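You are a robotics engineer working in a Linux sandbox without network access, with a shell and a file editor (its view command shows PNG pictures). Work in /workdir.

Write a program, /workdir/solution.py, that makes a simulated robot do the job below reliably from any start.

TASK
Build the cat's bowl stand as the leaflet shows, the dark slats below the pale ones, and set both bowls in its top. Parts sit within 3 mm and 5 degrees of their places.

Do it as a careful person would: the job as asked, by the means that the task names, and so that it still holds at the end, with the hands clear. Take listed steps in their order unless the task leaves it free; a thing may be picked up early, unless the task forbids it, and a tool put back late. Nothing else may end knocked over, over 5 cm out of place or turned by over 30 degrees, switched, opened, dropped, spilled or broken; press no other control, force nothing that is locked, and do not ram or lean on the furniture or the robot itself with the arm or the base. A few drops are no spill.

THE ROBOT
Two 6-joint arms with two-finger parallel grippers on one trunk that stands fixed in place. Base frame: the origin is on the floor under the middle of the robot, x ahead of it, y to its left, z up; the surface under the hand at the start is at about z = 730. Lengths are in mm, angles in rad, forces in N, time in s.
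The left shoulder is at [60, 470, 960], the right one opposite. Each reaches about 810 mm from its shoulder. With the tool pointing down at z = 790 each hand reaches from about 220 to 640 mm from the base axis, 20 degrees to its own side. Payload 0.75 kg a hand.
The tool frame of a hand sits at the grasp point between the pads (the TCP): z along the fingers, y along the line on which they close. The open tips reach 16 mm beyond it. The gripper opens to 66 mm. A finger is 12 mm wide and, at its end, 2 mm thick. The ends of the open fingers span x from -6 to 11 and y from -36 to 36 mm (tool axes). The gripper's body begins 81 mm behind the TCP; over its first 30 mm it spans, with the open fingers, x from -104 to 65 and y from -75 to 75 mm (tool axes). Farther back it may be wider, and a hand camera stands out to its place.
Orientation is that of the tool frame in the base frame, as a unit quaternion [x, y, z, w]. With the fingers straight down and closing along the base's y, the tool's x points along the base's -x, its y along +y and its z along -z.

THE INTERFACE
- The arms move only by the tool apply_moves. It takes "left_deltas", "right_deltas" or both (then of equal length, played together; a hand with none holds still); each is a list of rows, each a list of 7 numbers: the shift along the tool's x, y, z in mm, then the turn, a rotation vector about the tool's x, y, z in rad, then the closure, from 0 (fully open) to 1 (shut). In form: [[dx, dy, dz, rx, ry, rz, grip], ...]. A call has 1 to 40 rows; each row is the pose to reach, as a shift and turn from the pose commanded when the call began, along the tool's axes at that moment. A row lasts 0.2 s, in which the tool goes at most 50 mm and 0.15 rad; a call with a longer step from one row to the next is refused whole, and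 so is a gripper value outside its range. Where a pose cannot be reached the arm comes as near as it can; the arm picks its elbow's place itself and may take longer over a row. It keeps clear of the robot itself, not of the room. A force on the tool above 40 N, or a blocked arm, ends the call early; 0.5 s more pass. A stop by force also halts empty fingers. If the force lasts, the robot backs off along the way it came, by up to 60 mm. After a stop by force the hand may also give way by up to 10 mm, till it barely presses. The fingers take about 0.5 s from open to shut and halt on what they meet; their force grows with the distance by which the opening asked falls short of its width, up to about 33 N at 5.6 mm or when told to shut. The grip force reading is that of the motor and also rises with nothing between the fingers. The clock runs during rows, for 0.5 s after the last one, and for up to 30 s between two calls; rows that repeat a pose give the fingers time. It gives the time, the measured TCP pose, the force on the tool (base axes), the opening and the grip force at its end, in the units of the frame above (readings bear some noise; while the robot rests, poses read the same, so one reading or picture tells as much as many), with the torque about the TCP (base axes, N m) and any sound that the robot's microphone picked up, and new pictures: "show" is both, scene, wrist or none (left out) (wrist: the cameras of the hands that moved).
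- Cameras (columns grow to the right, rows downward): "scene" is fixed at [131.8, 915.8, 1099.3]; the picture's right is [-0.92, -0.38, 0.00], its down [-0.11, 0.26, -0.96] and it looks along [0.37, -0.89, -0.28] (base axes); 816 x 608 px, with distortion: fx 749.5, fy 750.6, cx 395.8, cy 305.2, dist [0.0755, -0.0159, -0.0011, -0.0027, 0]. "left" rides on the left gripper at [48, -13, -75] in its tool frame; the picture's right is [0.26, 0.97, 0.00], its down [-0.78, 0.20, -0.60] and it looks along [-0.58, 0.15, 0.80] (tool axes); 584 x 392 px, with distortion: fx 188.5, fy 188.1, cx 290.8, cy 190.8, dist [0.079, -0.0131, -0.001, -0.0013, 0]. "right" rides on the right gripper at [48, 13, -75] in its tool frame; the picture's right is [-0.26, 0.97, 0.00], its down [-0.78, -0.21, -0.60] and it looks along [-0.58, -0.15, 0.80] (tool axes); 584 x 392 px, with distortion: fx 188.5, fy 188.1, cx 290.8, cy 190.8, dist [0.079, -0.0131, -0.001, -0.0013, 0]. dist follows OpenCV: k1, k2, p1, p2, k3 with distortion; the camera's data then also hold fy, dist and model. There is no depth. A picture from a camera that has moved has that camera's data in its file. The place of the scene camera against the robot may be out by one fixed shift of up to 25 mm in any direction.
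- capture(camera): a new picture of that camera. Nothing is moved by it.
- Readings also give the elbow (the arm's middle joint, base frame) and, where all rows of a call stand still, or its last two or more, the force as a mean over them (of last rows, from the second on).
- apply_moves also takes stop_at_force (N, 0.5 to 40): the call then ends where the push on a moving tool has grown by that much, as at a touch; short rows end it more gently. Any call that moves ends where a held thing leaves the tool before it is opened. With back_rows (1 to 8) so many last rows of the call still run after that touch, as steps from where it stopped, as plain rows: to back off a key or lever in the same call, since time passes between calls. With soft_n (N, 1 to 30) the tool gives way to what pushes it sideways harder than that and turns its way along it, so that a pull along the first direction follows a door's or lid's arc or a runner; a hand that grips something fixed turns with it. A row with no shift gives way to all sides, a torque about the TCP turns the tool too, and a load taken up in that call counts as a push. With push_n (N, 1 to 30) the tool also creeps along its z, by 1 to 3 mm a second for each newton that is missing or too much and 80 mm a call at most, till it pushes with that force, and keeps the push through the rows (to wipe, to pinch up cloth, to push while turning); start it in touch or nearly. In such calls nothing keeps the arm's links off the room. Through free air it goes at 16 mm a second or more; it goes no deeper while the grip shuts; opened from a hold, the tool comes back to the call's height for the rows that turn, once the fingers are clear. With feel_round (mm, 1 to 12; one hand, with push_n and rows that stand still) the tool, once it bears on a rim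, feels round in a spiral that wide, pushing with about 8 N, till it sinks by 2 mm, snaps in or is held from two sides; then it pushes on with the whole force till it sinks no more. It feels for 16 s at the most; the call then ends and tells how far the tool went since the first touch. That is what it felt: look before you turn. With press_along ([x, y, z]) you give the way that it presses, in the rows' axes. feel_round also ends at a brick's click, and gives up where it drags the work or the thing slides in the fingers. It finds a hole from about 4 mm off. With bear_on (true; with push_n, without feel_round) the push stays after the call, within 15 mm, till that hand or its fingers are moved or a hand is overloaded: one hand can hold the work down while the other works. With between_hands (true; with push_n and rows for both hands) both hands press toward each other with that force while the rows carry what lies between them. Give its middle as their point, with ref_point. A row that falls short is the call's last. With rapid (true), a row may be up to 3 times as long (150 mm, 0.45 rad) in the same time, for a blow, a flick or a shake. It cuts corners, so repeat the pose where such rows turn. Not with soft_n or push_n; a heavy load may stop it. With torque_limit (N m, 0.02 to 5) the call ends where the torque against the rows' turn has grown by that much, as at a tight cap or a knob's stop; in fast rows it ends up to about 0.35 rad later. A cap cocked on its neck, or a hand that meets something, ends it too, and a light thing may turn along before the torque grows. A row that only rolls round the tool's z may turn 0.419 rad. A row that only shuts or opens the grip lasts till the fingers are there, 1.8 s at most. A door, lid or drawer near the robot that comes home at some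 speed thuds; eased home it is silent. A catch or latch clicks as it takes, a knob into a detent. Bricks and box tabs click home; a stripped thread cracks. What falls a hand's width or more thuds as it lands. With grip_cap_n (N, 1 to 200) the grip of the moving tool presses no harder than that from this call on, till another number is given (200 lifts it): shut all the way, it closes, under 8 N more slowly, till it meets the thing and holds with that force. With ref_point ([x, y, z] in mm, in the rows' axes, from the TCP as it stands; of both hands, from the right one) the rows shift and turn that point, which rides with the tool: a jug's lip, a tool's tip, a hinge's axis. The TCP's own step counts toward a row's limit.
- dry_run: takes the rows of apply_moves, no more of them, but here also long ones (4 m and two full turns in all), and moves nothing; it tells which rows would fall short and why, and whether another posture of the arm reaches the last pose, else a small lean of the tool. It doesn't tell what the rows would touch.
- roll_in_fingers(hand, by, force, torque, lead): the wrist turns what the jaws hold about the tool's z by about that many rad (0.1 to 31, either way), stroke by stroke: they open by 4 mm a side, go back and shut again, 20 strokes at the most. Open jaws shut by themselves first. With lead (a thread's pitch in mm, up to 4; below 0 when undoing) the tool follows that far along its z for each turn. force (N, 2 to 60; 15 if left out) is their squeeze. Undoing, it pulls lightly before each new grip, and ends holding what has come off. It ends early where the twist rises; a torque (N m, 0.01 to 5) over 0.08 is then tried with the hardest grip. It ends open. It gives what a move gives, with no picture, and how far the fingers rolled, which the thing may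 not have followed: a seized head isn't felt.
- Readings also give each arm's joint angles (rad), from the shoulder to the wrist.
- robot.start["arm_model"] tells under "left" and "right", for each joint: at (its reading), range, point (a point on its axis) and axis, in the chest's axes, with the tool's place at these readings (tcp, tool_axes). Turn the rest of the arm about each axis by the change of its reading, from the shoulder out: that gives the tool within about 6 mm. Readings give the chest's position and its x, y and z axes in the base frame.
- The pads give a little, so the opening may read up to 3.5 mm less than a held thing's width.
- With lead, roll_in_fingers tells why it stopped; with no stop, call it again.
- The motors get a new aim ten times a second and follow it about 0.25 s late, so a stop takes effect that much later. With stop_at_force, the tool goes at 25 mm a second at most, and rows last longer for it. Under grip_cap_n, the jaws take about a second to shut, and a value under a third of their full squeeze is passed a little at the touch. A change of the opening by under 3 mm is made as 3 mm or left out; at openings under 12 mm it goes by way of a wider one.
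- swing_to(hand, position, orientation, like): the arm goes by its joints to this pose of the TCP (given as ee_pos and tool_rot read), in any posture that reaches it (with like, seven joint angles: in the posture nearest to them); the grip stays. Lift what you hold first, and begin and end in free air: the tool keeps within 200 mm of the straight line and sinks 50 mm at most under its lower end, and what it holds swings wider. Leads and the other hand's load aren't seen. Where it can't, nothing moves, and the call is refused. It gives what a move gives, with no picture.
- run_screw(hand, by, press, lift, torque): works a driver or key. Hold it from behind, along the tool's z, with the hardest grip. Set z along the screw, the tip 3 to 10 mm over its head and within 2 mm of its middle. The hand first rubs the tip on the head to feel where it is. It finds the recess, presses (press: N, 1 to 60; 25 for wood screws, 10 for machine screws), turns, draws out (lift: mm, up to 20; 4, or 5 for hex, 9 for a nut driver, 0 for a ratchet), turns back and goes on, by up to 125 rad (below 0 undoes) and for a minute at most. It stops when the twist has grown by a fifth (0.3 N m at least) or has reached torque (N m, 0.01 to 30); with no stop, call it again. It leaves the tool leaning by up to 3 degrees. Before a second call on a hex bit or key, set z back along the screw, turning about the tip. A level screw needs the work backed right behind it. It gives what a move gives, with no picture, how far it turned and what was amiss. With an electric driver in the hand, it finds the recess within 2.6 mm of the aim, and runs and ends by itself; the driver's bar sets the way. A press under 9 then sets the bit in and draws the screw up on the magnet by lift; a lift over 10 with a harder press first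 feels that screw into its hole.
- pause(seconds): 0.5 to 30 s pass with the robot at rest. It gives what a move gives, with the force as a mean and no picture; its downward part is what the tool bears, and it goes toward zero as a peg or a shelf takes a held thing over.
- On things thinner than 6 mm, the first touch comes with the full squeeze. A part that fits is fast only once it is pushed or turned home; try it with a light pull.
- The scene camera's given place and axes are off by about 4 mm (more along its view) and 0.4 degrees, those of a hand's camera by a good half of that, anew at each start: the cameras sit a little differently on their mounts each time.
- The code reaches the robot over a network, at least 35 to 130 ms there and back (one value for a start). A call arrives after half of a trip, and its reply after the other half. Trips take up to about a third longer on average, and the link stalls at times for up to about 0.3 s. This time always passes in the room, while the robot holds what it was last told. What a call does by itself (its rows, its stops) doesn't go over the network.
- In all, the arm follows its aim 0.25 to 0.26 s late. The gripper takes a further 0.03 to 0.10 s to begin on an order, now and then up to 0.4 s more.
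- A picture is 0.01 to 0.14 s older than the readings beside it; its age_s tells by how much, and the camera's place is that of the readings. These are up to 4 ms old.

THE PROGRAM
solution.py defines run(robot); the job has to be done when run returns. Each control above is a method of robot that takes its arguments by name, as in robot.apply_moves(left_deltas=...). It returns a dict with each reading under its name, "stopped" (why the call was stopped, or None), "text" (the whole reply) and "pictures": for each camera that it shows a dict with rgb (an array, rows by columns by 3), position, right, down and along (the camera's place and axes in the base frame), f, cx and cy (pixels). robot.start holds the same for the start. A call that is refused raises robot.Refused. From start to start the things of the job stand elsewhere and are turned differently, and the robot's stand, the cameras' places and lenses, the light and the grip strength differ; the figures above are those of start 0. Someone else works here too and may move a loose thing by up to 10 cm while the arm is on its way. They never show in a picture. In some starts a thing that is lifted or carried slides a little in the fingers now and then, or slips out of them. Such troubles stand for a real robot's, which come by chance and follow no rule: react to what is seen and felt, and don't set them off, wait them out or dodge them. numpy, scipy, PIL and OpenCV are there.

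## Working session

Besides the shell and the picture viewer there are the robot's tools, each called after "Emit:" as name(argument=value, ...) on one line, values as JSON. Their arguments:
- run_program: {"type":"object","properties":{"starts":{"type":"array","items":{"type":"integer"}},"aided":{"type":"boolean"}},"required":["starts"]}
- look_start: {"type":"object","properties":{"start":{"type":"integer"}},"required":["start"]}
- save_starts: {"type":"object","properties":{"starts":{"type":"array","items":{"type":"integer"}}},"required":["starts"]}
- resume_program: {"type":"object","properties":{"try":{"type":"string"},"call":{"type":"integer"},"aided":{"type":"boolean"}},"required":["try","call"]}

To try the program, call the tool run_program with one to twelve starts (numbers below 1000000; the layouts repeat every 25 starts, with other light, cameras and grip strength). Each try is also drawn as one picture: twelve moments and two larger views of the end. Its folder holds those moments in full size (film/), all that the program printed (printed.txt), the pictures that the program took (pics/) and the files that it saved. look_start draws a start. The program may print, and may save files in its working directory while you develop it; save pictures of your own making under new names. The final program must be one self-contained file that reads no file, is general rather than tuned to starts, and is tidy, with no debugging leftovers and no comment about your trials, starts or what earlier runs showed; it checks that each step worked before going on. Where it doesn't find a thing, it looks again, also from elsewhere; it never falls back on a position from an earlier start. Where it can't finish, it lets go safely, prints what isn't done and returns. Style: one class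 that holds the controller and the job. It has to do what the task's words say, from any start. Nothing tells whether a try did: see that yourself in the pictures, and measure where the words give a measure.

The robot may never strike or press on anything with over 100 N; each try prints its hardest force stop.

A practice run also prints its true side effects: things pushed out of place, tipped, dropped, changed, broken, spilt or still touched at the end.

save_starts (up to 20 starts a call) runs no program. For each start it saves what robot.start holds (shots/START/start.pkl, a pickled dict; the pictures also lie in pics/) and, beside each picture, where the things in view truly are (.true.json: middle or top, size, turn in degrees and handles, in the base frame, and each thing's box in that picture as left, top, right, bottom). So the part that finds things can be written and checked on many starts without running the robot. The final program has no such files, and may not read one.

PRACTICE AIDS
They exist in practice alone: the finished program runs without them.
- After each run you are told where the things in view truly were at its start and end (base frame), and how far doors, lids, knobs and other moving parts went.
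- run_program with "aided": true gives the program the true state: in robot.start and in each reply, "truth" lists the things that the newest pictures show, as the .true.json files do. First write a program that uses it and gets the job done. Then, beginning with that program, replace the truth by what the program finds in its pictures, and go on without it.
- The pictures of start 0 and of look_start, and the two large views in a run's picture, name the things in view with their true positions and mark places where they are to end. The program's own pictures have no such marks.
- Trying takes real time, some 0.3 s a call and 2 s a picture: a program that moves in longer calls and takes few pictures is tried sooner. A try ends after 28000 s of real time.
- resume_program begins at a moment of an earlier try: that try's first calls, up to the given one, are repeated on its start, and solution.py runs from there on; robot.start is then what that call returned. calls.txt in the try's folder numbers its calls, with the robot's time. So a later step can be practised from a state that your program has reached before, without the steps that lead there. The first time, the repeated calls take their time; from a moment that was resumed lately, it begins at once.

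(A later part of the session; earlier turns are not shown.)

```bash
cd /workdir/dev; cat plan.py job.py
```

```text
# ---------------------------------------------------------------- grasps and seats

PINCH = np.array([3.5, 0, 10])  # where the pads press, in the tool's frame
VIEW_EDGE = 52.0  # how far along the tool's x a hand camera sees what the hand holds


def pinches(points, headings, leans, roll=0):
    """Tool poses for all these pinch points (x runs along the heading), headings and leans, in degrees."""
    tools = pose(points)[:, None] @ spin(EX, rad(roll)) @ tool_at((0, 0, 0), 0.0, rad(leans)) @ pose(-PINCH)
    return (spin(EZ, rad(headings))[:, None, None] @ tools).reshape(-1, 4, 4)


def handle(shape, grasps, width, twins, reach=np.inf):
    """Tell a shape its grasps, the fingers' gap, and the turns that leave it alike.

    A grasp costs more as it lies off the shape's middle line, by 1 at the reach, and as more of the shape lies
    behind the hand camera's view.
    """
    pinch = carry(grasps, PINCH[None])[:, 0]
    unseen = np.mean(carry(inverse(grasps), shape.points)[..., 0] > VIEW_EDGE, 1)
    shape.grasps, shape.width, shape.twins = grasps, width, np.array(twins)
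    shape.grasp_cost = np.sum(pinch[:, :2] ** 2, 1) / reach ** 2 + 6 * (unseen - unseen.min()) + \
        0.3 * (np.sum(pinch * grasps[:, :3, 2], 1) > -8)


HALF_TURNS = [np.eye(4), *spin(np.eye(3), np.pi)]
SLAT_GRASPS = pinches([(x, 0, 8) for x in range(-110, 111, 10)], [90, 270], range(-60, 61, 5))
handle(LEG, pinches([(x, 0, z) for x in (-9.5, -5, 0, 5, 9.5) for z in (-19, 0, 19)], [0, 90, 180, 270],
                    np.arange(-180, 180, 7.5)), 28.0, [np.eye(4), spin(unit([1, 1, 0]), np.pi)], 7)
handle(DARK_SLAT, SLAT_GRASPS, 8.0, HALF_TURNS, 90)
handle(PALE_SLAT, SLAT_GRASPS, 8.0, HALF_TURNS, 90)
handle(PANEL, pinches([(x, 0, 20) for x in range(-20, 21, 10)], [90, 270], range(-60, 61, 5)), 8.0, HALF_TURNS, 25)
handle(TOP, pinches([(0, 0, -2)], [0, 180], range(-45, 46, 3)), 29.0, HALF_TURNS)
# The outer finger slants from the bowl's flange to its wall; in any other grasp the bowl would swing.
handle(BOWL, np.concatenate([pinches([(0, 47.2 * side, -8.4)], range(0, 360, 15), range(-30, 26, 5), -32 * side)
                             for side in (-1, 1)]), 9.0, spin(EZ, rad(np.arange(0, 360, 15))))


def squared(in_hand):
    """The nearest pose of a flat-faced part that lies flat between the pads."""
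    across = in_hand[:3, :3] @ np.round(in_hand[1, :3])
    flat = pose(PINCH, turn(np.cross(across, EY))) @ pose(-PINCH) @ in_hand
    return shifted(flat, -flat[1, 3] * EY)


def spot(name, shape, base, at, yaw=0, entry=0.0, drop=0.0, attitude=UPRIGHT):
    """A place for a part on a base. The part meets its holes entry mm above it, and may be let go drop mm early."""
    return Record(name=name, shape=shape, base=base, local=pose(at) @ spin(EZ, rad(yaw)) @ attitude, entry=entry,
                  drop=drop, part=None)


def seats_on(plinth):
    """The leaflet's steps in their order; in each, the far seats come first."""
    rows, ends = (('far', 1), ('near', -1)), (('right', -1), ('left', 1))
    return [[spot(f'{row} {end} leg', LEG, plinth, (60 * x, 140 * y, 42), 180 * (y > 0) + 90 * (x != y), 15)
             for row, x in rows for end, y in ends],
            [spot(f'{row} dark slat', DARK_SLAT, plinth, (60 * x, 0, 26), 0, 64, 48) for row, x in rows],
            [spot(f'{row} pale slat', PALE_SLAT, plinth, (60 * x, 0, 58), 0, 32, 20) for row, x in rows],
            [spot(f'{end} end panel', PANEL, plinth, (0, 140 * y, 41.5), 90, 64, 30) for end, y in ends],
            [spot('top', TOP, plinth, (0, 0, 82), 0, 15)],
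            [spot(f'{end} bowl', BOWL, plinth, (0, 66 * y, 91.5), 0, 40, 30) for end, y in ends]]


def stops_on(rack, shape):
    """Where a part can stand on the rack, to be taken again by another grasp or by the other hand."""
    if shape is LEG:
        return [spot('rack', LEG, rack, (*at, 40), yaw, 15) for at in RACK_HOLES for yaw in (0, 90, 180, 270)] + \
            [spot('rack', LEG, rack, (0, y, 22), attitude=spin(EX, np.pi / 2) @ spin(EZ, roll))
             for y in (-72, 0, 72) for roll in rad([0, 90, 180, 270])]
    height = 8 - shape.bounds[0, 2]
    return [spot('rack', shape, rack, (0, y, height)) for y in (-72, -36, 0, 36, 72) if shape is not TOP]


def where(place):
    return place.base.pose @ place.local


def misfit(part, place):
    """How far each of the part's corners is from where the place wants it."""
    corners = box_points(part.shape.bounds)
    return carry(part.pose, corners) - carry(where(place), corners)


def align(part, target):
    """Of the part's poses that look alike, take the one nearest to the target."""
    twins = part.pose @ part.shape.twins
    part.pose = twins[np.argmin(np.linalg.norm(gap(twins, target)[:, 3:], axis=1))]
WIDEST = 66.0
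BOARD = 742.0  # the job's board lies on the bench
PLINTH_HEIGHT = BOARD + 23
PALE_WOOD = np.array([245, 230, 203])
# What each hand looks at first: x and y from the plinth (y to its own side), heading, distance.
SCAN = [(0, 50, -15, 360), (0, 110, -70, 270), (-120, 90, -10, 270), (-200, 120, 0, 270), (-160, 300, 0, 270),
        (-50, 280, 0, 270), (60, 280, 0, 280), (-50, 400, 60, 280), (-70, 200, -90, 280)]
SHORTEST_SPAN, LONGEST_SPAN = 270.0, 596.0  # from shoulder to wrist
STRETCH = 3.0  # how much of its reserve in reach a hand may use for a part that it already holds
SLACK = 13.0  # how much wider than a part the fingers open to pass it
STOPOVER = 5.0  # what it costs, beside awkward poses, to set a part down on its way
TURNING = [0, 1, 3, 4, 5, 6]  # the robot lists seven joints, of which these turn
# How far the errors of an arm's readings may go: joint zeros (rad), the shoulder's place (mm),
# and the camera's place on the hand (mm, rad).
ARM_ERRORS = np.array([0.015, 0.008, 0.01] + [0.04] * 3 + [12.0] * 3 + [2.3, 2.3, 1.0] + [0.004] * 3)


class Trouble(Exception):
    """A step did not work as it should."""


class StandBuilder:
    """Builds the cat's bowl stand: sees, plans and moves."""

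    def __init__(self, robot):
        self.robot = robot
        self.arms = {name: self.make_arm(name, side) for name, side in (('left', 1), ('right', -1))}
        self.read(robot.start)
        self.scene_pose = camera_pose(robot.start['pictures']['scene'])
        self.plinth, self.rack = thing(PLINTH, pose()), thing(RACK, pose())
        self.steps = seats_on(self.plinth)
        self.seats = [seat for step in self.steps for seat in step]
        self.site = self.ground = self.last = None
        self.things, self.rounds = [], 0
        self.balance = {name: np.ones(3, np.float32) for name in ('scene', *self.arms)}

    # ------------------------------------------------------------ the arms and their errors

    def make_arm(self, name, side):
        start = self.robot.start
        model = start['arm_model'][name]
        points = np.array(model['point'])
        arm = Record(name=name, side=side, shoulder=points[1] + start['chest position'],
                     upper=np.linalg.norm(points[3] - points[1]), fore=np.linalg.norm(points[5] - points[3]),
                     tool=np.linalg.norm(model['tcp'] - points[5]),
                     errors=np.zeros(len(ARM_ERRORS)), doubt=np.diag(ARM_ERRORS ** 2),
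                     trim=np.zeros((2, 6)), command=None, in_step=False, grip=0.0, held=None,
                     bias=np.eye(4), lens=None)
        arm.given_mount = inverse(self.reading(start, name)) @ camera_pose(start['pictures'][name])
        q = joints_for(arm, self.reading(start, name))[0]
        axes = jacobian(arm, q)[3:].T
        arm.signs = np.sign(np.sum(axes * np.array(model['axis'])[TURNING], 1))
        arm.zeros = q - arm.signs * np.array(model['at'])[TURNING]
        arm.limits = np.sort(arm.signs * np.array(model['range'])[TURNING].T + arm.zeros, 0) + \
            np.outer([1, -1], [0.1, 0.04, 0.1, 1.2, 0.1, 0.15])
        return arm

    @staticmethod
    def reading(reply, name):
        return pose(reply[name + '_ee_pos'], Rotation.from_quat(reply[name + '_tool_rot']).as_matrix())

    def read(self, reply):
        for name, arm in self.arms.items():
            arm.q = joints_for(arm, self.reading(reply, name))[0]
            if arm.held is not None:
                arm.held.pose = self.seen_tool(arm) @ arm.in_hand
            arm.opening = reply[name + '_opening']
        return reply

    @staticmethod
    def true_tool(arm, q=None, errors=None):
        """Where the tool truly is at these motor angles."""
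        q, errors = arm.q if q is None else q, arm.errors if errors is None else errors
        return shifted(tool_pose(arm, q + errors[..., :6]), errors[..., 6:9])

    def seen_tool(self, arm):
        """Where the tool is, given the last picture from about here."""
        return inverse(arm.bias) @ self.true_tool(arm)

    @staticmethod
    def true_mount(arm, errors=None):
        return nudge(arm.given_mount, (arm.errors if errors is None else errors)[..., 9:])

    @staticmethod
    def motor_angles(arm, tool):
        """The motor angles that truly bring the tool to these poses, and the wrist's span."""
        q, span = joints_for(arm, shifted(tool, -arm.errors[6:9]), least_bend=0.25)
        return q - arm.errors[:6], span

    def reachable(self, arm, tool, stretch=0.0):
        """Whether the hand gets to these poses with some reserve, which stretch (mm) uses up."""
        q, span = self.motor_angles(arm, tool)
        within = (q > arm.limits[0] - stretch / 200) & (q < arm.limits[1] + stretch / 200)
        within = within.all(-1) & (span > SHORTEST_SPAN - 10 * stretch) & (span < LONGEST_SPAN + stretch)
        return within & (np.abs(q[..., 4] - 1.125) < 0.825 + stretch / 50)

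    def links(self, arm, q=None):
        """The arm's links, as things that hide and hinder."""
        q = arm.q if q is None else q
        frames, tool = shifted(link_poses(arm, q + arm.errors[:6]), arm.errors[6:9]), self.true_tool(arm, q)
        return [thing(PALM, tool), thing(finger_shape(arm.opening), tool), thing(LINK, frames[2]),
                thing(LINK, frames[1]), thing(COLUMN, frames[0])]

    def expect(self, views):
        """Put one hand's views where the arm's known errors place them; returns that belief."""
        arm, slopes = views[0].arm, []
        probes = arm.errors + 0.01 * np.diag(ARM_ERRORS)
        for view in views:
            view.pose, view.mount = self.true_tool(arm, view.q), self.true_mount(arm)
            moved = self.true_tool(arm, view.q, probes) @ self.true_mount(arm, probes) @ inverse(view.mount)
            slopes.append(gap(moved, view.pose).T / (0.01 * ARM_ERRORS))
        slope = np.vstack(slopes)
        known = belief(views, slope @ arm.doubt @ slope.T + np.kron(np.eye(len(views)), spread(0.45, 0.12)))
        known.slope = slope
        return known

    def learn(self, known):
        """Update an arm's errors from where its pictures turned out to be taken; the rest is its bias there."""
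        arm, last = known.items[0].arm, known.items[-1]
        gain = arm.doubt @ known.slope.T @ np.linalg.inv(known.doubt)
        arm.errors = arm.errors + gain @ gap(np.array([view.pose for view in known.items]), known.poses).ravel()
        arm.doubt = arm.doubt - gain @ (known.doubt - known.left) @ gain.T + np.diag((0.01 * ARM_ERRORS) ** 2)
        arm.bias = self.true_tool(arm, last.q) @ inverse(last.pose)

    # ------------------------------------------------------------ moving

    @staticmethod
    def lag(arm, q):
        """How far the joints rest from their command after moving up and after moving down."""
        reach = arm.upper * np.sin(q[1]) + arm.fore * np.sin(q[1] + q[2])
        levers = -jacobian(arm, q)[2]
        sag = np.array([0, 0.052 * reach - 5.2, 6.5, 0.055 * levers[3], 0.02 * levers[4], 0])
        sag[1:3] += np.array([0.02, 0.04]) * (levers[1] - reach)
        friction = np.array([2.4, 0.03 * reach, 7.0, 3.5, 3.7, 2.8])
        return np.array([sag - friction, sag + friction]) / 1000 + arm.trim

    def send(self, arm, commands):
        """Command these joint angles, one row each."""
        poses = []
        for tool in tool_pose(arm, np.array(commands)):
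            last = poses[-1] if poses else arm.command
            step = gap(tool, last)
            pieces = int(max(np.linalg.norm(step[:3]) / 48, np.linalg.norm(step[3:]) / 0.14)) + 1
            poses += [nudge(last, step * (k + 1) / pieces) for k in range(pieces)]
        for first in range(0, len(poses), 40):
            steps = inverse(arm.command) @ np.array(poses[first:first + 40])
            rows = np.column_stack([steps[:, :3, 3], turn_of(steps), np.full(len(steps), arm.grip)])
            reply = self.read(self.robot.apply_moves(**{arm.name + '_deltas': rows.tolist()}))
            arm.command = poses[first + len(rows) - 1]
            if reply['stopped'] or 'out of reach' in reply['text']:
                arm.command, arm.in_step = tool_pose(arm, arm.q - self.lag(arm, arm.q).mean(0)), False
                raise Trouble(f'the {arm.name} hand was stopped: {reply["stopped"] or "out of reach"}')

    def follow(self, arm, path, free=True):
        """Take the joints through these angles, leading each by its sag and friction; in free air, learn those."""
        command, last = joints_for(arm, arm.command)[0], arm.q
        up, down = self.lag(arm, last)
        slack = np.clip((last - command - up) / np.maximum(down - up, 1e-3), 0, 1)
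        commands, still = [], np.ones(6, bool)
        for q in path:
            slack = np.clip(slack - (q - last) / 0.001, 0, 1)
            still &= np.abs(q - arm.q) < 2e-4
            up, down = self.lag(arm, q)
            commands.append(np.where(still, command, q - up - slack * (down - up)))
            last = q
        self.send(arm, commands)
        if free:
            miss = np.clip(arm.q - last, -0.012, 0.012) * ~still
            arm.trim += 0.45 * miss * np.array([(slack == 0) + 0.5 * (slack == 1), (slack == 1) + 0.5 * (slack == 0)])

    def relax(self, arm):
        """Stop pushing, without moving."""
        self.send(arm, [arm.q - self.lag(arm, arm.q).mean(0)])

    def line(self, arm, goal, pace, start=None):
        """Joint angles along the straight way to a tool pose, at about pace mm a row."""
        start = self.true_tool(arm) if start is None else start
        step = gap(goal, start)
        rows = int(max(np.linalg.norm(step[:3]), 200 * np.linalg.norm(step[3:])) / pace) + 2
        share = np.sin(np.linspace(0, np.pi / 2, rows + 1)) ** 2
        path = np.unwrap(self.motor_angles(arm, nudge(start, np.outer(share, step)))[0], axis=0)
        return np.clip(path, arm.limits[0] - 0.05, arm.limits[1] + 0.05)

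    def lower(self, arm, goal, way=EZ, free=True):
        """Line up with the goal at once, then go straight in, against the way."""
        over = shifted(goal, 0.9 * (gap(self.true_tool(arm), goal)[:3] @ way) * way)
        self.follow(arm, np.vstack([self.line(arm, over, 12)[1:], self.line(arm, goal, 7, over)[1:]]), free)

    def withdraw(self, arm, shift):
        self.follow(arm, self.line(arm, shifted(self.true_tool(arm), shift), 12)[1:], free=False)

    def swing(self, arm, q):
        """Go to these joint angles, in free air; this also makes the commanded pose known."""
        command = tool_pose(arm, q - self.lag(arm, q).mean(0))
        self.read(self.robot.swing_to(hand=arm.name, position=command[:3, 3].tolist(),
                                      orientation=Rotation.from_matrix(command[:3, :3]).as_quat().tolist(),
                                      like=np.insert((q - arm.zeros) * arm.signs, 2, 0).tolist()))
        arm.command, arm.in_step = command, True

    def arc(self, arm, start, goal):
        """Joint angles of a smooth move by the joints."""
        tools = tool_pose(arm, np.linspace(start, goal, 12))
        steps = gap(tools[1:], tools[:-1])
        rows = int(np.maximum(np.linalg.norm(steps[:, :3], axis=1) / 28, np.linalg.norm(steps[:, 3:], axis=1) / 0.09).sum()) + 2
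        share = np.linspace(0, 1, rows + 1)[1:]
        return start + np.outer(share - 0.6 * np.sin(2 * np.pi * share) / (2 * np.pi), goal - start)

    def set_grip(self, arm, opening):
        arm.grip = float(np.clip(1 - opening / WIDEST, 0, 1))
        self.send(arm, [joints_for(arm, arm.command)[0]])

    def other(self, arm):
        return next(other for other in self.arms.values() if other is not arm)

    def heights(self, arm, margin):
        """The relief that this arm has to keep clear of."""
        hands = self.links(self.other(arm))[:2]
        return relief([item for item in self.things if item is not arm.held] + hands, self.ground, margin)

    @staticmethod
    def bulk(arm):
        """Points on the hand and on what it holds."""
        held = [] if arm.held is None else [carry(arm.in_hand, arm.held.shape.points)]
        return np.vstack([hand_points(arm.opening)] + held)

    def travel(self, arm, goal):
        """Go straight up till clear of all that may stand about, across by the joints, and straight down."""
        heights, bulk, arm.bias = np.maximum(self.heights(arm, 12), BOARD + 85), self.bulk(arm), np.eye(4)
        ends = np.array([self.true_tool(arm), goal])
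        lifts = np.clip(18 - headroom(heights, ends, bulk), 0, 160)
        for extra in range(0, 200, 25):
            up, down = (self.line(arm, shifted(end, (lift + extra) * EZ), 16, end) for end, lift in zip(ends, lifts))
            across = self.arc(arm, up[-1], down[-1])
            if headroom(heights, self.true_tool(arm, across), bulk).min() > 12:
                break
        else:
            raise Trouble(f'there is no clear way for the {arm.name} hand')
        if not arm.in_step:
            self.follow(arm, up, free=False)
            self.swing(arm, up[-1])
            up = up[-1:]
        self.follow(arm, np.vstack([up[1:], across, down[-2::-1]]))

    @staticmethod
    def home(arm):
        return tool_at(arm.shoulder + (270, -70 * arm.side, 40))

    def park(self, arm):
        if np.linalg.norm(gap(self.true_tool(arm), self.home(arm))[:3]) > 40:
            self.travel(arm, self.home(arm))

    def park_both(self):
        for arm in self.arms.values():
            self.park(arm)
```

```bash
cd /workdir/dev; cat see.py find.py
```

```text
    # ------------------------------------------------------------ seeing

    def picture(self, name):
        picture = self.robot.capture(camera=name)['pictures'][name]
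        arm = self.arms.get(name)
        if arm is None:
            view = make_view(picture, self.scene_pose)
        else:
            view = make_view(picture, self.true_tool(arm), self.true_mount(arm))
            view.q = arm.q
            mask_fingers(view, arm.opening)
            arm.lens = arm.lens or view
        view.arm, view.rgb = arm, view.rgb * self.balance[name]
        view.robot = [link for other in self.arms.values() if other is not arm for link in self.links(other)]
        return view

    def viewpoints(self, arm, target, distance, headings, leans):
        """Tool poses from which the hand's camera sees the target clear of the fingers."""
        tools = tool_at((0, 0, 0), np.reshape(headings, (-1, 1)), np.reshape(leans, (1, -1))).reshape(-1, 4, 4)
        spot = arm.given_mount[:3, 3] + distance * unit([-0.2, 0.05 * arm.side, 1])
        return shifted(tools, target - tools[:, :3, :3] @ spot)

    def find_plinth(self, view):
        """The places where a fixed view may show the plinth, best first."""
        found = []
        for height in PLINTH_HEIGHT + np.array([-15, 0, 15]):
            for place in sweep([view], PLINTH, height, ((280, 780), (-300, 420)), rad(np.arange(-90, 90, 3)), 2, 4, 3):
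                body = thing(PLINTH, place)
                known = belief([body], spread(8, (0.3, 0.3, 2)))
                seek([view], body, known.doubt)
                fit([view], [body], [known])
                face = np.vstack([circle(radius, at, 12) for at in BOWL_HOLES for radius in (20, 40, 62)])
                grey = sample(view.rgb, pixels(view, carry(body.pose, np.insert(face, 2, 10, 1)))).mean(1)
                found.append((agreement(body) - np.mean(grey < 0.7 * np.percentile(grey, 80)), body.pose))
        return [pose([*place[:2, 3], PLINTH_HEIGHT - 10]) @ spin(EZ, turn_of(place)[2])
                for _, place in sorted(found, key=lambda item: -item[0])]

    def set_ground(self, floor):
        """The bare relief: the board, the robot's own trunk, and the leaflets that lean behind the plinth."""
        x, y = np.ogrid[:RELIEF_SIZE[0], :RELIEF_SIZE[1]]
        behind, aside = (row[0] * (x + RELIEF_CORNER[0]) + row[1] * (y + RELIEF_CORNER[1]) + row[3]
                         for row in inverse(self.site)[:2])
        behind -= np.where(np.abs(aside) < 215, 106, 180)
        self.ground = np.where(x + RELIEF_CORNER[0] < 120, 1300, np.maximum(BOARD + 1.4 * behind, floor)).astype(np.float32)

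    def scan(self, arm):
        """Pictures of this arm's side of the board, one by one; each round takes them from other places."""
        self.park(self.other(arm))
        twist, shift = 35 * np.sin(2.1 * self.rounds), 45 * np.sin(self.rounds * np.array([1.3, 2.7]))
        for x, y, heading, distance in SCAN:
            target = carry(self.site, np.array([[x + shift[0], arm.side * (y + shift[1]), 0]]))[0]
            tools = self.viewpoints(arm, target, distance, rad(arm.side * (heading + twist)), rad(np.arange(10, 50, 5)))
            tools = tools[self.reachable(arm, tools)]
            tools = tools[headroom(self.heights(arm, 12), tools, self.bulk(arm)) > 15]
            if len(tools):
                self.travel(arm, tools[0])
                yield self.picture(arm.name)
        self.park(arm)

    def locate(self, view):
        """Find from the plinth where a hand's view was taken, and learn from it; returns whether that worked."""
        known = self.expect([view])
        aim(view, [self.plinth], known.doubt)
        fit([view], [self.plinth], [known], reaches=(4, 2))
        tried, agreed = self.plinth.support[0]
        if agreed > 0.45 * tried + 12:
            self.learn(known)
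            return True
        view.pose = known.poses[0]
        return False

    def even_colours(self, name, views):
        """Take a camera's colour cast out, by the plinth's pale wood."""
        gain = PALE_WOOD / np.maximum(face_colour(views, self.plinth), 100)
        self.balance[name] = (gain / gain[1]).astype(np.float32)
        for view in views:
            view.rgb = view.rgb * self.balance[name]

    def calibrate(self, site):
        """Scan round the plinth that may be at this site, learning the arms' errors; returns the views if it is."""
        self.site = self.plinth.pose = site
        self.things, views = [self.plinth], []
        self.set_ground(BOARD + 110)
        for arm in self.arms.values():
            arm.errors, arm.doubt = np.zeros(len(ARM_ERRORS)), np.diag(ARM_ERRORS ** 2)
            own, located = zip(*[(view, self.locate(view)) for view in self.scan(arm)])
            if sum(located) < 3:
                return None
            self.even_colours(arm.name, own)
            views += own
        return views

    def pictures(self, arms, scene=True):
        return [self.picture(name) for name in [arm.name for arm in arms] + ['scene'] * scene]

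    def adjust(self, views, doubts, ties=()):
        """Fit the views, and some bodies that are given with their doubts, to all else that is known.

        Returns what came out for the hands.
        """
        subjects = [body for body, _ in doubts]
        held = [arm.held for arm in self.arms.values()]
        rest = [body for body in self.things if not among(body, subjects + held)]
        hands = [[view for view in views if view.arm is arm] for arm in self.arms.values()]
        hands = [self.expect(own) for own in hands if own]
        beliefs = [belief([view], spread(0.4, 0.03)) for view in views if not view.arm]
        beliefs += [belief([body], doubt) for body, doubt in doubts]
        if among(self.plinth, rest):
            frame = [self.plinth] + [body for body in rest if body.seat]
            for body in frame[1:]:
                body.pose = where(body.seat)
            slope = np.vstack([leverage(body.pose[:3, 3] - self.plinth.pose[:3, 3]) for body in frame])
            play = block_diag(spread(0.01, 0.001), *[spread(0.3, 0.4)] * (len(frame) - 1))
            beliefs.append(belief(frame, slope @ spread((0.3, 0.3, 0.1), (0.03, 0.03, 0.08)) @ slope.T + play))
        others = [belief([body], doubt_of(body, 0.3 if body is self.rack else 1.5))
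                  for body in rest if body is not self.plinth and not body.seat]
        fit(views, subjects + rest, hands + beliefs + others, ties=ties, reaches=(5, 3, 2))
        for known in others:
            known.items[0].pose = known.poses[0]
        return hands

    def second_guess(self, views, part, doubt):
        """Search more widely for a part, and move it if it fits clearly better elsewhere; returns whether it did."""
        guess, others = thing(part.shape, part.pose), [body for body in self.things if body is not part]
        seek(views, guess, doubt, others)
        fit(views, [guess], [belief([guess], doubt)], others, reaches=(3, 2))
        step = gap(guess.pose, part.pose)
        lead = 3 + 0.04 * part.support[:, 0].sum() + 0.5 * step @ np.linalg.solve(doubt, step)
        better = merit(guess) > merit(part) + lead and agreement(guess) > 0.5
        if better:
            part.pose = guess.pose
        return better

    def look(self, views, part, distance):
        """Measure where a resting part is, which may have moved by some distance; returns whether it is seen."""
        hands = self.adjust(views, [(part, doubt_of(part, 1.2))])
        lengthwise = spread((0, 0.2 * part.shape.bounds[1, 1], 0), 0, part.pose)
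        if self.second_guess(views, part, doubt_of(part, distance) + lengthwise):
            hands = self.adjust(views, [(part, doubt_of(part, 1.2))])
        for known in hands:
            self.learn(known)
        return agreement(part) > 0.55

    def watch(self, views):
        """Measure where the part in the first view's hand is: in the fingers, and against all else."""
        arm, part = views[0].arm, views[0].arm.held
        flat = not among(part.shape, (TOP, BOWL))
        play = spread((1, 0.5, 1), (0.8, 1.2, 0.6)) if flat else spread(1, 2)
        slide = spread((4, 0.5, 4), (0.8, 5, 0.8)) if flat else spread((3, 2, 3), (8, 5, 4))
        for last in (False, True):
            in_hand = squared(arm.in_hand) if flat else arm.in_hand
            lever = leverage(in_hand[:3, 3] - PINCH)
            part.pose = self.true_tool(arm) @ in_hand
            hands = self.adjust(views, [(part, spread(50, 50))], [(views[0], part, in_hand, lever @ play @ lever.T)])
            lever = np.kron(np.eye(2), views[0].pose[:3, :3]) @ lever
            slid = not last and self.second_guess(views, part, lever @ slide @ lever.T)
            arm.in_hand = inverse(views[0].pose) @ part.pose
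            if not slid:
                break
        for known in hands:
            self.learn(known)

    def examine(self, part):
        """Look at a resting part with each hand in turn; returns the views."""
        views = []
        for arm in self.arms.values():
            self.park(self.other(arm))
            end = carry(part.pose, np.outer([-0.6, 0.6], part.shape.bounds[1] * EY))
            for distance in (170, 260):
                if self.point_camera(arm, part, end[np.argmax(arm.side * end[:, 1])], distance):
                    views.append(self.picture(arm.name))
        return views + [self.picture('scene')]

    def point_camera(self, arm, body, target, distance):
        """Go where the hand's camera sees much of the body round the target; returns whether there is such a place."""
        tools = self.viewpoints(arm, target, distance, rad(np.arange(0, 360, 20)), rad([0, 15, 30, 45]))
        tools = tools[self.reachable(arm, tools)]
        tools = tools[headroom(self.heights(arm, 30), tools, self.bulk(arm)) > 20]
        view, scores = Record(**vars(arm.lens)), []
        view.robot = self.links(self.other(arm))
        for view.pose in tools:
            points = carry(body.pose, edge_points(view, body, self.things).points)
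            scores.append(np.sum(np.exp(-np.linalg.norm(points - target, axis=1) / 80)))
        if scores:
            self.travel(arm, tools[np.argmax(scores)])
        return bool(scores)
    # ------------------------------------------------------------ finding the parts

    def area(self):
        """Where on the bench parts may lie."""
        x, y = self.site[:2, 3]
        return (x - 300, x + 200), (y - 560, y + 520)

    def settle(self, views, body, doubt):
        """Move a roughly placed body onto its edges in the views; returns how well it agrees with them."""
        views, known = best_views(views, body, 7, self.things), belief([body], doubt)
        if not views:
            return 0.0
        seek(views[:5], body, doubt, self.things, (3, 2.5, 2, 1.5, 1.2))
        fit(views, [body], [known], self.things, reaches=(3, 2))
        return agreement(body)

    def turn_grooves(self, views, leg, lead=0.0):
        """Turn a leg by quarters if its grooves fit the views better so, by the lead; returns whether it did."""
        views, others = best_views(views, leg, 7, self.things), [body for body in self.things if body is not leg]
        options = [thing(LEG, leg.pose @ spin(EZ, quarter * np.pi / 2)) for quarter in range(4)]
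        for option in options:
            fit(views, [option], [belief([option], spread(1.5, 3))], others, reaches=(2, 2))
        best = max(options, key=lambda option: merit(option) + lead * (option is options[0]))
        if best is not options[0]:
            leg.pose = best.pose
        return best is not options[0]

    def leg_candidates(self, views, count):
        for place in orange_rods(views, self.area(), BOARD, count, self.things):
            options = []
            for roll in rad([0, 30, 60]):
                leg = thing(LEG, place @ spin(EZ, roll))
                options.append((self.settle(views, leg, spread((2.5, 2.5, 4), (5, 5, 12), leg.pose)), leg))
            leg = max(options, key=lambda item: item[0])[1]
            self.turn_grooves(views, leg)
            yield self.settle(views, leg, spread(1.5, 3)), leg

    def slab_candidates(self, views, shape, count):
        for height, attitude, shift, angle in RESTS[shape.name]:
            yaws, tried = [0] if shape is BOWL else np.arange(0, np.pi, 5 / shape.bounds[1, 1]), []
            for place in sweep(views, shape, BOARD + height, self.area(), yaws, 60, attitude=attitude):
                body = thing(shape, place)
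                if len(tried) < count and not any(overlap(body, other) for other in self.things + tried):
                    score = self.settle(views, body, spread(shift, angle, place))
                    red, green, _ = face_colour(views, body, self.things)
                    dark = green < 135 and red > 1.1 * green
                    tried.append(body)
                    yield score * (among(shape, (PLINTH, TOP, BOWL)) or dark == (shape is DARK_SLAT)), body

    def search(self, views, shape, count):
        """Add up to count bodies of this shape that the views show to the known things; returns whether any is."""
        options = self.leg_candidates(views, count + 1) if shape is LEG else self.slab_candidates(views, shape, count + 3)
        found = 0
        for score, body in sorted(options, key=lambda item: -item[0]):
            if found < count and score > 0.5 and not any(overlap(body, other) for other in self.things):
                found += 1
                base = next((base for base in (self.plinth, self.rack) if base.shape is shape), None)
                if base:
                    half_turn = spin(EZ, np.pi * (body.pose[0, 0] < 0))
                    base.pose, body = body.pose @ half_turn, base
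                self.things.append(body)
                for seat in self.seats:
                    if seat.base is body and seat.part:
                        seat.part.pose = where(seat)
                        self.things.append(seat.part)
        return found > 0

    def missing(self):
        """The shapes of which some are not accounted for, with their number."""
        counts = [(shape, count - sum(body.shape is shape for body in self.things)) for shape, count in KIT]
        return [(shape, count) for shape, count in counts if count]

    def forget(self, body):
        """Strike out a thing that is not where it was thought to be, with all that is built on it."""
        if body.seat and among(self.plinth, self.things):
            body.seat.part = body.seat = None
        self.things = [other for other in self.things if other is not body and not (other.seat and other.seat.base is body)]

    def refit(self, views):
        """Fit all things and the views to each other, and forget what the views do not bear out."""
        held = [arm.held for arm in self.arms.values()]
        for arm in self.arms.values():
            arm.doubt = np.diag(ARM_ERRORS ** 2) / 9
        loose = [body for body in self.things if not body.seat and not among(body, [self.plinth, *held])]
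        for known in self.adjust(views, [(body, resting_doubt(body)) for body in loose]):
            self.learn(known)
        for body in [body for body in self.things if not among(body, held)]:
            if agreement(body) < (0.55 if among(body, loose) else 0.4 * (body.support[:, 0].sum() > 80)):
                self.forget(body)

    def search_all(self, views):
        """Search the views for all that is missing; the large things first, as they hide others."""
        for size in (130, 0, 0):
            missing = [(shape, count) for shape, count in self.missing() if shape.bounds[1, 1] > size + 2]
            if any([self.search(views, shape, count) for shape, count in missing]):
                self.refit(views)
        self.set_ground(BOARD)

    def take_stock(self):
        """Look over the whole board anew."""
        self.rounds += 1
        self.set_ground(BOARD + 110)
        views = [view for arm in self.arms.values() for view in self.scan(arm)]
        self.refit(views)
        self.search_all(views)

    def survey(self):
        """Find the plinth, learn the errors of arms and cameras, and find the parts."""
        for arm in self.arms.values():
            self.swing(arm, self.motor_angles(arm, self.home(arm))[0])
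        for guess in range(4):
            views = self.calibrate(self.find_plinth(self.picture('scene'))[guess])
            if views:
                break
            self.park_both()
        else:
            raise Trouble('the plinth is not to be seen')
        self.search_all(views)
        scene = self.picture('scene')
        known = belief([scene], spread(12, 0.4))
        aim(scene, self.things, known.doubt)
        fit([scene], self.things, [known])
        self.scene_pose = scene.pose
        self.even_colours('scene', [scene])
```

```bash
cd /workdir/dev; cat work.py; cat snap.py tracer.py
```

```text
    # ------------------------------------------------------------ planning

    def room(self, part, margin, slack=SLACK, cost=0.0, stretch=0.0):
        """What a hand that is about this part has to keep clear of, by the margin."""
        others = [body for body in self.things if body is not part]
        return Record(tight=relief(others, self.ground, margin), wide=relief(others, self.ground, 6), cost=cost,
                      opening=part.shape.width + slack, hand=hand_points(part.shape.width + slack), stretch=stretch)

    def efforts(self, arm, tools, room, drop=0.0, blind=1.0):
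        """How awkward these poses are for a hand (infinite: impossible), and how far above them it has to stop."""
        cost, lift = np.full(tools.shape[:-2], np.inf), np.zeros(tools.shape[:-2])
        fine = (tools[..., 2, 2] < -0.4) & (np.abs(tools[..., 2, 1]) < 0.75)
        fine[fine] = self.reachable(arm, shifted(tools[fine], 30 * EZ), room.stretch)
        lift[fine] = np.maximum(-headroom(room.tight, tools[fine], room.hand), 0)
        tools = shifted(tools, lift[..., None] * EZ)
        fine[fine] = (lift[fine] <= drop + room.stretch) & self.reachable(arm, tools[fine], room.stretch)
        tools = tools[fine]
        q, span = self.motor_angles(arm, tools)
        cost[fine] = (2 * (1 + tools[:, 2, 2]) + 2 * blind * np.maximum(tools[:, 2, 0], 0) + lift[fine] / 12
                      + np.clip(-headroom(room.wide, tools, room.hand) / 6, 0, 1) + np.maximum(span / 15 - 38.3, 0)
                      + 4 * np.maximum(np.abs(q[:, 4] - 1.15) - 0.55, 0) + np.maximum(np.abs(q[:, 5]) - 2.4, 0))
        return cost, lift

    def vacant(self, part, places):
        """Those of the places where no other loose part is in this one's way."""
        others = [body for body in self.things if not body.seat and not among(body, (part, self.plinth, self.rack))]
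        heights = relief(others, 0, 3)
        return [place for place in places
                if among(place.base, self.things) and headroom(heights, where(place), part.shape.points) > 0]

    def plan(self, part, seat):
        """The first move of the best way from where a part is, at rest or held, to a seat; None if there is none."""
        shape, arms = part.shape, list(self.arms.values())
        holder = next((arm for arm in arms if arm.held is part), None)
        room = self.room(part, 2)
        tighter = self.room(part, 1, stretch=STRETCH) if holder else self.room(part, 0, 4, STOPOVER)
        if not self.vacant(part, [seat]):
            return None
        goals, stops = [(seat, 0.0)], self.vacant(part, stops_on(self.rack, shape))

        def moves(arm, grasps, space):
            """For each grasp, the cost of the cheapest goal to carry the part to, and which that is."""
            costs = np.array([self.efforts(arm, where(goal) @ grasps, space, goal.drop, 1.0 if goal is seat else 0.3)[0] + rest
                              for goal, rest in goals])
            return costs.min(0), costs.argmin(0)

        def first_move(place, onward, spaces):
            options = []
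            for arm, (cost, choice) in zip(arms, onward):
                rows = np.flatnonzero(np.isfinite(cost))
                for space in spaces if len(rows) else ():
                    tools = (place @ shape.twins)[:, None] @ shape.grasps[rows]
                    total = self.efforts(arm, tools, space, blind=0.3)[0] + (cost + shape.grasp_cost)[rows] + space.cost
                    twin, k = np.unravel_index(total.argmin(), total.shape)
                    options.append(Record(cost=total[twin, k], arm=arm, twin=shape.twins[twin], opening=space.opening,
                                          grasp=shape.grasps[rows[k]], goal=goals[choice[rows[k]]][0]))
            return min(options, key=lambda option: option.cost, default=Record(cost=np.inf))

        for stopovers in range(3):
            onward = [moves(arm, shape.grasps, room) for arm in arms]
            if holder:
                cost, choice = moves(holder, inverse(holder.in_hand @ shape.twins), tighter)
                k = cost.argmin()
                best = Record(cost=cost[k], arm=holder, twin=shape.twins[k], goal=goals[choice[k]][0])
            else:
                best = first_move(part.pose, onward, (room, tighter))
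            if best.cost < STOPOVER * (stopovers + 1) + 1 or holder and best.goal is seat and np.isfinite(best.cost):
                break
            goals = [(seat, 0.0)] + [(stop, STOPOVER + first_move(where(stop), onward, (room,)).cost) for stop in stops]
        best.part, best.seat = part, seat
        return best if np.isfinite(best.cost) else None

    def choose(self, step):
        """The next move for a step of the leaflet: on with the part in work, else with one that lies, else the easiest."""
        held = [arm.held for arm in self.arms.values() if arm.held]
        for seat in step:
            loose = [body for body in self.things if body.shape is seat.shape and not body.seat]
            groups = [held] if held else [[body for body in loose if body is self.last],
                                          [body for body in loose if abs(body.pose[2, 2]) < 0.9], loose]
            for parts in () if seat.part else groups:
                moves = [move for move in (self.plan(part, seat) for part in parts if among(part, loose)) if move]
                if moves:
                    return min(moves, key=lambda move: move.cost)
        raise Trouble(f'no {step[0].shape.name} is found within reach')

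    # ------------------------------------------------------------ handling

    @staticmethod
    def way_out(tool):
        """The way up that runs between the fingers."""
        return unit(EZ - tool[2, 1] * tool[:3, 1])

    def pick(self, move):
        """Take a part up, unless a close look calls for another plan."""
        arm, part = move.arm, move.part
        self.park(self.other(arm))
        planned = part.pose = part.pose @ move.twin
        way = self.way_out(planned @ move.grasp)
        hover = shifted(planned @ move.grasp, 50 * way)
        self.travel(arm, shifted(hover, max(5 - headroom(self.heights(arm, 4), hover, hand_points(WIDEST)), 0) * EZ))
        views = self.pictures([arm])
        if not self.look(views, part, 4):
            return self.find_again(part)
        turned = part.shape is LEG and self.turn_grooves(views, part, 5)
        if turned or np.linalg.norm(part.pose[:3, 3] - planned[:3, 3]) > 4:
            return
        self.set_grip(arm, move.opening)
        tool = arm.bias @ part.pose @ move.grasp
        self.lower(arm, shifted(tool, 26 * way), way)
        self.lower(arm, tool, way, free=False)
        if gap(self.true_tool(arm), tool)[:3] @ way < 5.5:
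            self.set_grip(arm, 0)
        if not arm.grip == 1 or abs(arm.opening + 1 - part.shape.width) > 4.5:
            self.let_go(arm, move.opening)
            self.find_again(part)
            raise Trouble(f'the fingers missed the {part.shape.name}')
        arm.held, arm.in_hand = part, inverse(self.seen_tool(arm)) @ part.pose
        arm.grasp, arm.origin = move.grasp, part.pose
        arm.in_hand[1, 3] = inverse(move.grasp)[1, 3]
        self.withdraw(arm, 40 * EZ)
        self.watch(self.pictures([arm], scene=False))

    def let_go(self, arm, opening):
        self.relax(arm)
        arm.held = None
        self.set_grip(arm, opening)
        self.withdraw(arm, 55 * self.way_out(self.true_tool(arm)))
        self.set_grip(arm, WIDEST)

    def set_down(self, arm):
        """Give up a grasp: set the part on the rack, or where it came from, as it was first held."""
        part, room = arm.held, self.room(arm.held, 1)
        places = [where(stop) for stop in self.vacant(part, stops_on(self.rack, part.shape)) if not stop.entry]
        tools = (np.reshape(places, (-1, 1, 4, 4)) @ part.shape.twins @ arm.grasp).reshape(-1, 4, 4)
        costs = np.append(self.efforts(arm, tools, room, blind=0.3)[0], 100)
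        tool = np.vstack([tools, [arm.origin @ arm.grasp]])[costs.argmin()]
        self.park(self.other(arm))
        self.travel(arm, shifted(tool, 30 * EZ))
        self.lower(arm, tool, free=False)
        self.let_go(arm, room.opening)
        part.pose = tool @ inverse(arm.grasp)
        self.find_again(part)

    def find_again(self, part):
        """Look for a part near where it was thought to be, and forget it if it is not there."""
        views = self.examine(part)
        if not self.look(views, part, 12):
            self.forget(part)
            raise Trouble(f'the {part.shape.name} is not where it was')
        if part.shape is LEG:
            self.turn_grooves(views, part, 2)

    def carry_to(self, arm, goal, height, aside=0.0, free=True):
        """Lower the held part to a height over its goal; returns whether it got there."""
        tool = arm.bias @ shifted(where(goal) @ pose(aside * EX), height * EZ) @ inverse(arm.in_hand)
        if not self.reachable(arm, tool, STRETCH + 2):
            raise Trouble(f'the {goal.name} is out of reach with this grasp')
        self.lower(arm, tool, free=free)
        return misfit(arm.held, goal)[:, 2].max() < height + 6

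    def thread(self, eyes, goal):
        """Bring the held part into the mouth of its holes or grooves, trying anew where it catches."""
        arm = eyes[0]
        for aside in (0, 0, 1.2, -1.2):
            self.watch(self.pictures(eyes))
            if self.carry_to(arm, goal, goal.entry + 6, aside):
                if not goal.entry:
                    return
                self.watch(self.pictures(eyes, scene=False))
                self.carry_to(arm, goal, goal.entry - 8, aside, free=False)
                self.watch(self.pictures(eyes))
                if misfit(arm.held, goal)[:, 2].max() < goal.entry - 3.5:
                    return
            self.withdraw(arm, (goal.entry + 22 - misfit(arm.held, goal)[:, 2].min()) * EZ)
        raise Trouble(f'the {goal.name} does not go in')

    def put(self, move):
        """Set the held part down at the move's goal, and check where it is then."""
        arm, part, goal = move.arm, move.part, move.goal
        arm.in_hand, other, eyes = arm.in_hand @ move.twin, self.other(arm), [arm]
        self.park(other)
        self.travel(arm, shifted(where(goal), (goal.entry + 24) * EZ) @ inverse(arm.in_hand))
        if goal.entry and part.shape.bounds[1, 1] > 100:
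            ends = carry(part.pose, np.outer([-0.9, 0.9], part.shape.bounds[1] * EY))
            eyes += [other] * self.point_camera(other, part, ends[np.argmax(other.side * ends[:, 1])], 190)
        self.thread(eyes, goal)
        room = self.room(part, 1)
        lift = -headroom(room.tight, where(goal) @ inverse(arm.in_hand), room.hand)
        lift = np.clip(lift, -2, max(goal.entry - 8, 3))
        for height in [*np.arange(goal.entry - 28, lift + 4, -20), lift]:
            if not self.carry_to(arm, goal, height, free=False):
                break
        self.let_go(arm, room.opening)
        part.pose = where(goal)
        views = self.pictures(eyes)
        if not self.look(views, part, 5) or not self.sits(part, goal) or \
                part.shape is LEG and self.turn_grooves(views, part, 5):
            self.find_again(part)
        if goal is move.seat:
            if not self.sits(part, goal):
                raise Trouble(f'the {goal.name} does not sit right')
            goal.part, part.seat = part, goal

    @staticmethod
    def sits(part, place):
        align(part, where(place))
        return (np.abs(misfit(part, place)) < (5, 5, 2.8)).all()

    # ------------------------------------------------------------ the job

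    def empty_hands(self):
        for arm in self.arms.values():
            if arm.held:
                self.set_grip(arm, 0)
                if arm.opening > 3:
                    self.set_down(arm)
                else:
                    self.forget(arm.held)
                    self.let_go(arm, 30)

    def recover(self):
        """After trouble: empty the hands, and look for what is missing."""
        self.empty_hands()
        if self.missing():
            self.take_stock()

    def work(self):
        """Fill the seats in the leaflet's order, till all are done or troubles get too many."""
        troubles, troubled = 0, bool(self.missing())
        for _ in range(150):
            step = next((step for step in self.steps if not all(seat.part for seat in step)), None)
            if step is None:
                return
            try:
                if troubled:
                    troubled = False
                    self.recover()
                move = self.choose(step)
                self.last = move.part
                if not move.arm.held:
                    self.pick(move)
                    continue
                self.put(move)
                troubles *= move.goal is not move.seat
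            except (Trouble, self.robot.Refused) as trouble:
                self.note(trouble)
                troubles, troubled = troubles + 1, True
                if troubles > 6:
                    raise

    def note(self, trouble):
        pass

    def build(self):
        for stages in ((self.survey, self.work), (self.empty_hands,), (self.park_both,)):
            try:
                for stage in stages:
                    stage()
            except (Trouble, self.robot.Refused) as trouble:
                print('Stopped because', trouble)
        undone = [seat.name for seat in self.seats if not seat.part]
        print('Not done: ' + ', '.join(undone) if undone else 'The stand is built and both bowls are in it.')
from t9 import *
import glob
exec(open('/workdir/dev/tracer.py').read())
SH={s.name:s for s,_ in KIT}
class Run:
    def __init__(s,name):
        s.d=glob.glob('/workdir/runs/'+name)[0]; s.R=Replay(s.d); s.snaps=[]
        with open(s.d+'/snaps.pkl','rb') as f:
            while True:
                try: s.snaps.append(pickle.load(f))
                except EOFError: break
    def at(s,n): return next(x for x in s.snaps if x['n']==n)
    def restore(s,x,cls=None):
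        b=(cls or Dev)(s.R); b.snap=lambda *a:None; b.save=False; b.out='/tmp'
        for n,p,seat in x['things']:
            o={'plinth':b.plinth,'rack':b.rack}.get(n) or thing(SH[n],p); o.pose=p; b.things.append(o)
            if seat: o.seat=next(t for t in b.seats if t.name==seat); o.seat.part=o
        b.site,b.scene_pose,b.balance=x['site'],x['scene_pose'],x['balance']; b.set_ground(BOARD)
        for n,a in x['arms'].items():
            vars(b.arms[n]).update(copy.deepcopy(a)); b.arms[n].held=None if a['held'] is None else b.things[a['held']]
        views=[]
        for n,name,arms in x['views']:
            for k,(q,o) in arms.items(): b.arms[k].q,b.arms[k].opening=q,o
            s.R.n=n-1; views.append(b.picture(name))
        if x['goal']: g=x['goal']; b.goal=Record(name=g[0],base=b.plinth if g[1]=='plinth' else b.rack,local=g[2],entry=g[3])
        return b,views,b.things[x['part']]
import time, traceback, os
np.set_printoptions(precision=2,suppress=True,linewidth=200)
LOGF=[None]
def say(*a):
    s=' '.join(str(x) for x in a)
    if LOGF[0] is None: print(s)
    else: LOGF[0].write(s+'\n'); LOGF[0].flush()
def g6(g): return '[%.1f %.1f %.1f|%.1f %.1f %.1f]'%(*g[:3],*np.degrees(g[3:]))
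def tl(T): return 'h%d/l%d'%(np.degrees(np.arctan2(-T[0,1],T[1,1])),np.degrees(np.arctan2(-T[2,0],-T[2,2])))
def overlay(view,bodies,scale=2):
    im=np.clip(view.rgb,0,255).astype(np.uint8)[...,::-1].copy()
    im[view.free<0.5]=im[view.free<0.5]//4*3+np.array([40,0,0],np.uint8)
    im=cv2.resize(im,None,fx=scale,fy=scale,interpolation=cv2.INTER_CUBIC)
    for b in bodies:
        f=edge_points(view,b,bodies,spacing=4)
        if not len(f.at): continue
        f=find_steps(view,b,f,2); ok=((np.abs(f.offset)<0.7)*f.strength).max(1)>0
        for p,n,o in zip(f.at,f.across,ok):
            t=n[::-1]*(1,-1)*1.1; a=((p-t+.5)*scale-.5)*16; c=((p+t+.5)*scale-.5)*16
            cv2.line(im,tuple(int(x) for x in a),tuple(int(x) for x in c),(0,200,0) if o else (255,0,255),1,cv2.LINE_AA,4)
    return im
class Dev(StandBuilder):
    goal=None; out='.'; save=True
    def p(s,*a): say('#%d'%s.robot.n,*a)
    def note(s,t): s.p('TROUBLE',t)
    def travel(s,arm,goal):
        r=super().travel(arm,goal); g=gap(s.true_tool(arm),goal)
        if np.abs(g[:3]).max()>8: s.p('travel',arm.name,goal[:3,3].round(),'MISS',g6(g))
        return r
    def lower(s,arm,goal,way=EZ,free=True):
        super().lower(arm,goal,way,free); g=gap(s.true_tool(arm),goal)
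        h=misfit(arm.held,s.goal)[:,2] if arm.held and s.goal else None
        s.p('  down' if not free else '  low',g6(g),'F%.0f'%s.robot.last[arm.name+'_wrist_force'][2],'' if h is None else 'h %.1f..%.1f'%(h.min(),h.max()))
    def set_grip(s,arm,o):
        super().set_grip(arm,o)
        if o==0: s.p('  shut %.1f'%arm.opening)
    def report(s,tag,views,part,g,pl):
        t='  %s %s %.2f n=%s %s'%(tag,''.join(v.arm.name[0] if v.arm else 's' for v in views),agreement(part),part.support[:,0].round().astype(int),g6(g))
        if s.goal is not None: t+=' goal '+g6(gap(part.pose,where(s.goal)))
        a=views[0].arm; bias=np.linalg.norm((s.seen_tool(a)-s.true_tool(a))[:3,3]) if a else 0
        if bias>1: t+=' bias %.1f'%bias
        if np.abs(gap(s.plinth.pose,pl)[:3]).max()>.7: t+=' PLINTH '+g6(gap(s.plinth.pose,pl))
        for b in s.things:
            if b is not part and hasattr(b,'support') and b.support[:,0].sum()>50 and agreement(b)<.4: t+=' ?%s%s %.2f/%d'%(b.shape.name,b.pose[:2,3].round().astype(int),agreement(b),b.support[:,0].sum())
        s.p(t+s.err(views,part)); s.dump(views)
    def dump(s,views):
        if not s.save: return
        os.makedirs(s.out+'/ov',exist_ok=True)
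        for v in views: cv2.imwrite(s.out+'/ov/%03d%s.jpg'%(v.n,v.arm.name[0] if v.arm else 's'),overlay(v,s.things),[cv2.IMWRITE_JPEG_QUALITY,85])
    def picture(s,name):
        v=super().picture(name); v.n=s.robot.n; v.arms={n:(a.q,a.opening) for n,a in s.arms.items()}; v.truth=s.robot.last.get('truth') or []
        for t in v.truth:
            if 'plinth' in t['name']: s.tp=t
        return v
    tp=None
    def err(s,views,part):
        key={'leg':'leg','dark slat':'dark','pale slat':'pale','end panel':'panel','top':'top','bowl':'bowl'}.get(part.shape.name)
        T=[t for v in views for t in v.truth if key and key in t['name']]
        if not T or not s.tp: return ''
        c=carry(part.pose,np.array([[0,0,-19.5*(part.shape is BOWL)]]))[0]-s.plinth.pose[:3,3]
        R=spin(EZ,rad((s.tp['yaw']+180)%180-90)-turn_of(s.plinth.pose)[2])[:3,:3]
        d=min((R@c+np.array(s.tp['centre'])+[0,0,1.5]-t['centre'] for t in T),key=np.linalg.norm)
        return ' ERR%s'%d.round(1) if np.abs(d).max()>2.4 else ''
    def second_guess(s,views,part,doubt):
        m,T=merit(part),part.pose; r=super().second_guess(views,part,doubt)
        if r: s.p('  GUESS merit was %.1f'%m,g6(gap(part.pose,T)))
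        return r
    def turn_grooves(s,views,leg,lead=0.0):
        r=super().turn_grooves(views,leg,lead)
        if r and lead: s.p('  GROOVES turned')
        return r
    snapf=None
    def snap(s,kind,views,part,arg=None):
        if s.snapf is None: s.snapf=open(s.out+'/snaps.pkl','wb')
        ix=lambda b: next((k for k,o in enumerate(s.things) if o is b),None)
        pickle.dump(dict(kind=kind,n=s.robot.n,arg=arg,part=ix(part),views=[(v.n,v.arm.name if v.arm else 'scene',v.arms) for v in views],
            things=[(b.shape.name,b.pose,b.seat.name if b.seat else None) for b in s.things],site=s.site,scene_pose=s.scene_pose,balance=dict(s.balance),
            goal=s.goal and (s.goal.name,s.goal.base.shape.name,s.goal.local,s.goal.entry),
            arms={n:dict({k:copy.copy(v) for k,v in vars(a).items() if k not in('held','lens')},held=ix(a.held)) for n,a in s.arms.items()}),s.snapf); s.snapf.flush()
    def look(s,views,part,distance):
        s.snap('look',views,part,distance)
        T,pl=part.pose,s.plinth.pose; r=super().look(views,part,distance); s.report('look',views,part,gap(part.pose,T),pl); return r
    def watch(s,views):
        s.snap('watch',views,views[0].arm.held); a=views[0].arm; T,pl=a.in_hand.copy(),s.plinth.pose; super().watch(views); s.report('watch',views,a.held,gap(a.in_hand,T),pl)
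    def forget(s,b):
        s.p('FORGET',b.shape.name,b.pose[:3,3].round(),'%.2f'%agreement(b) if hasattr(b,'support') else ''); super().forget(b)
    def search_all(s,views):
        old=list(s.things); super().search_all(views)
        s.p('FOUND',' '.join('%s%s:%.2f'%(b.shape.name,b.pose[:3,3].round().astype(int).tolist(),agreement(b)) for b in s.things if not among(b,old)) if s.rounds else len(s.things),'MISSING',[(a.name,n) for a,n in s.missing()])
        if s.rounds or s.missing(): s.dump(views)
    def pick(s,move):
        part=move.part; s.goal=None; s.p('PICK',part.shape.name,part.pose[:3,3].round(),move.arm.name,carry(move.grasp,PINCH[None])[0].round(),tl(part.pose@move.twin@move.grasp),'cost %.1f open %d'%(move.cost,move.opening),'for',move.goal.name)
        return super().pick(move)
    def set_down(s,arm):
        s.p('SETDOWN',arm.held.shape.name); return super().set_down(arm)
    def put(s,move):
        s.goal=move.goal; s.p('PUT',move.goal.name,where(move.goal)[:3,3].round(),tl(where(move.goal)@inverse(move.arm.in_hand@move.twin)))
        try: return super().put(move)
        finally: s.goal=None
def dev_run(robot,main):
    LOGF[0]=open('trace.txt','w'); t=time.time()
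    b=Dev(Logged(robot))
    try: getattr(b,main)()
    except Exception: say(traceback.format_exc()); print(traceback.format_exc()[-300:])
    say('real %.0f s'%(time.time()-t),'cpu %.0f'%time.process_time(),'undone',[x.name for x in b.seats if not x.part])
```

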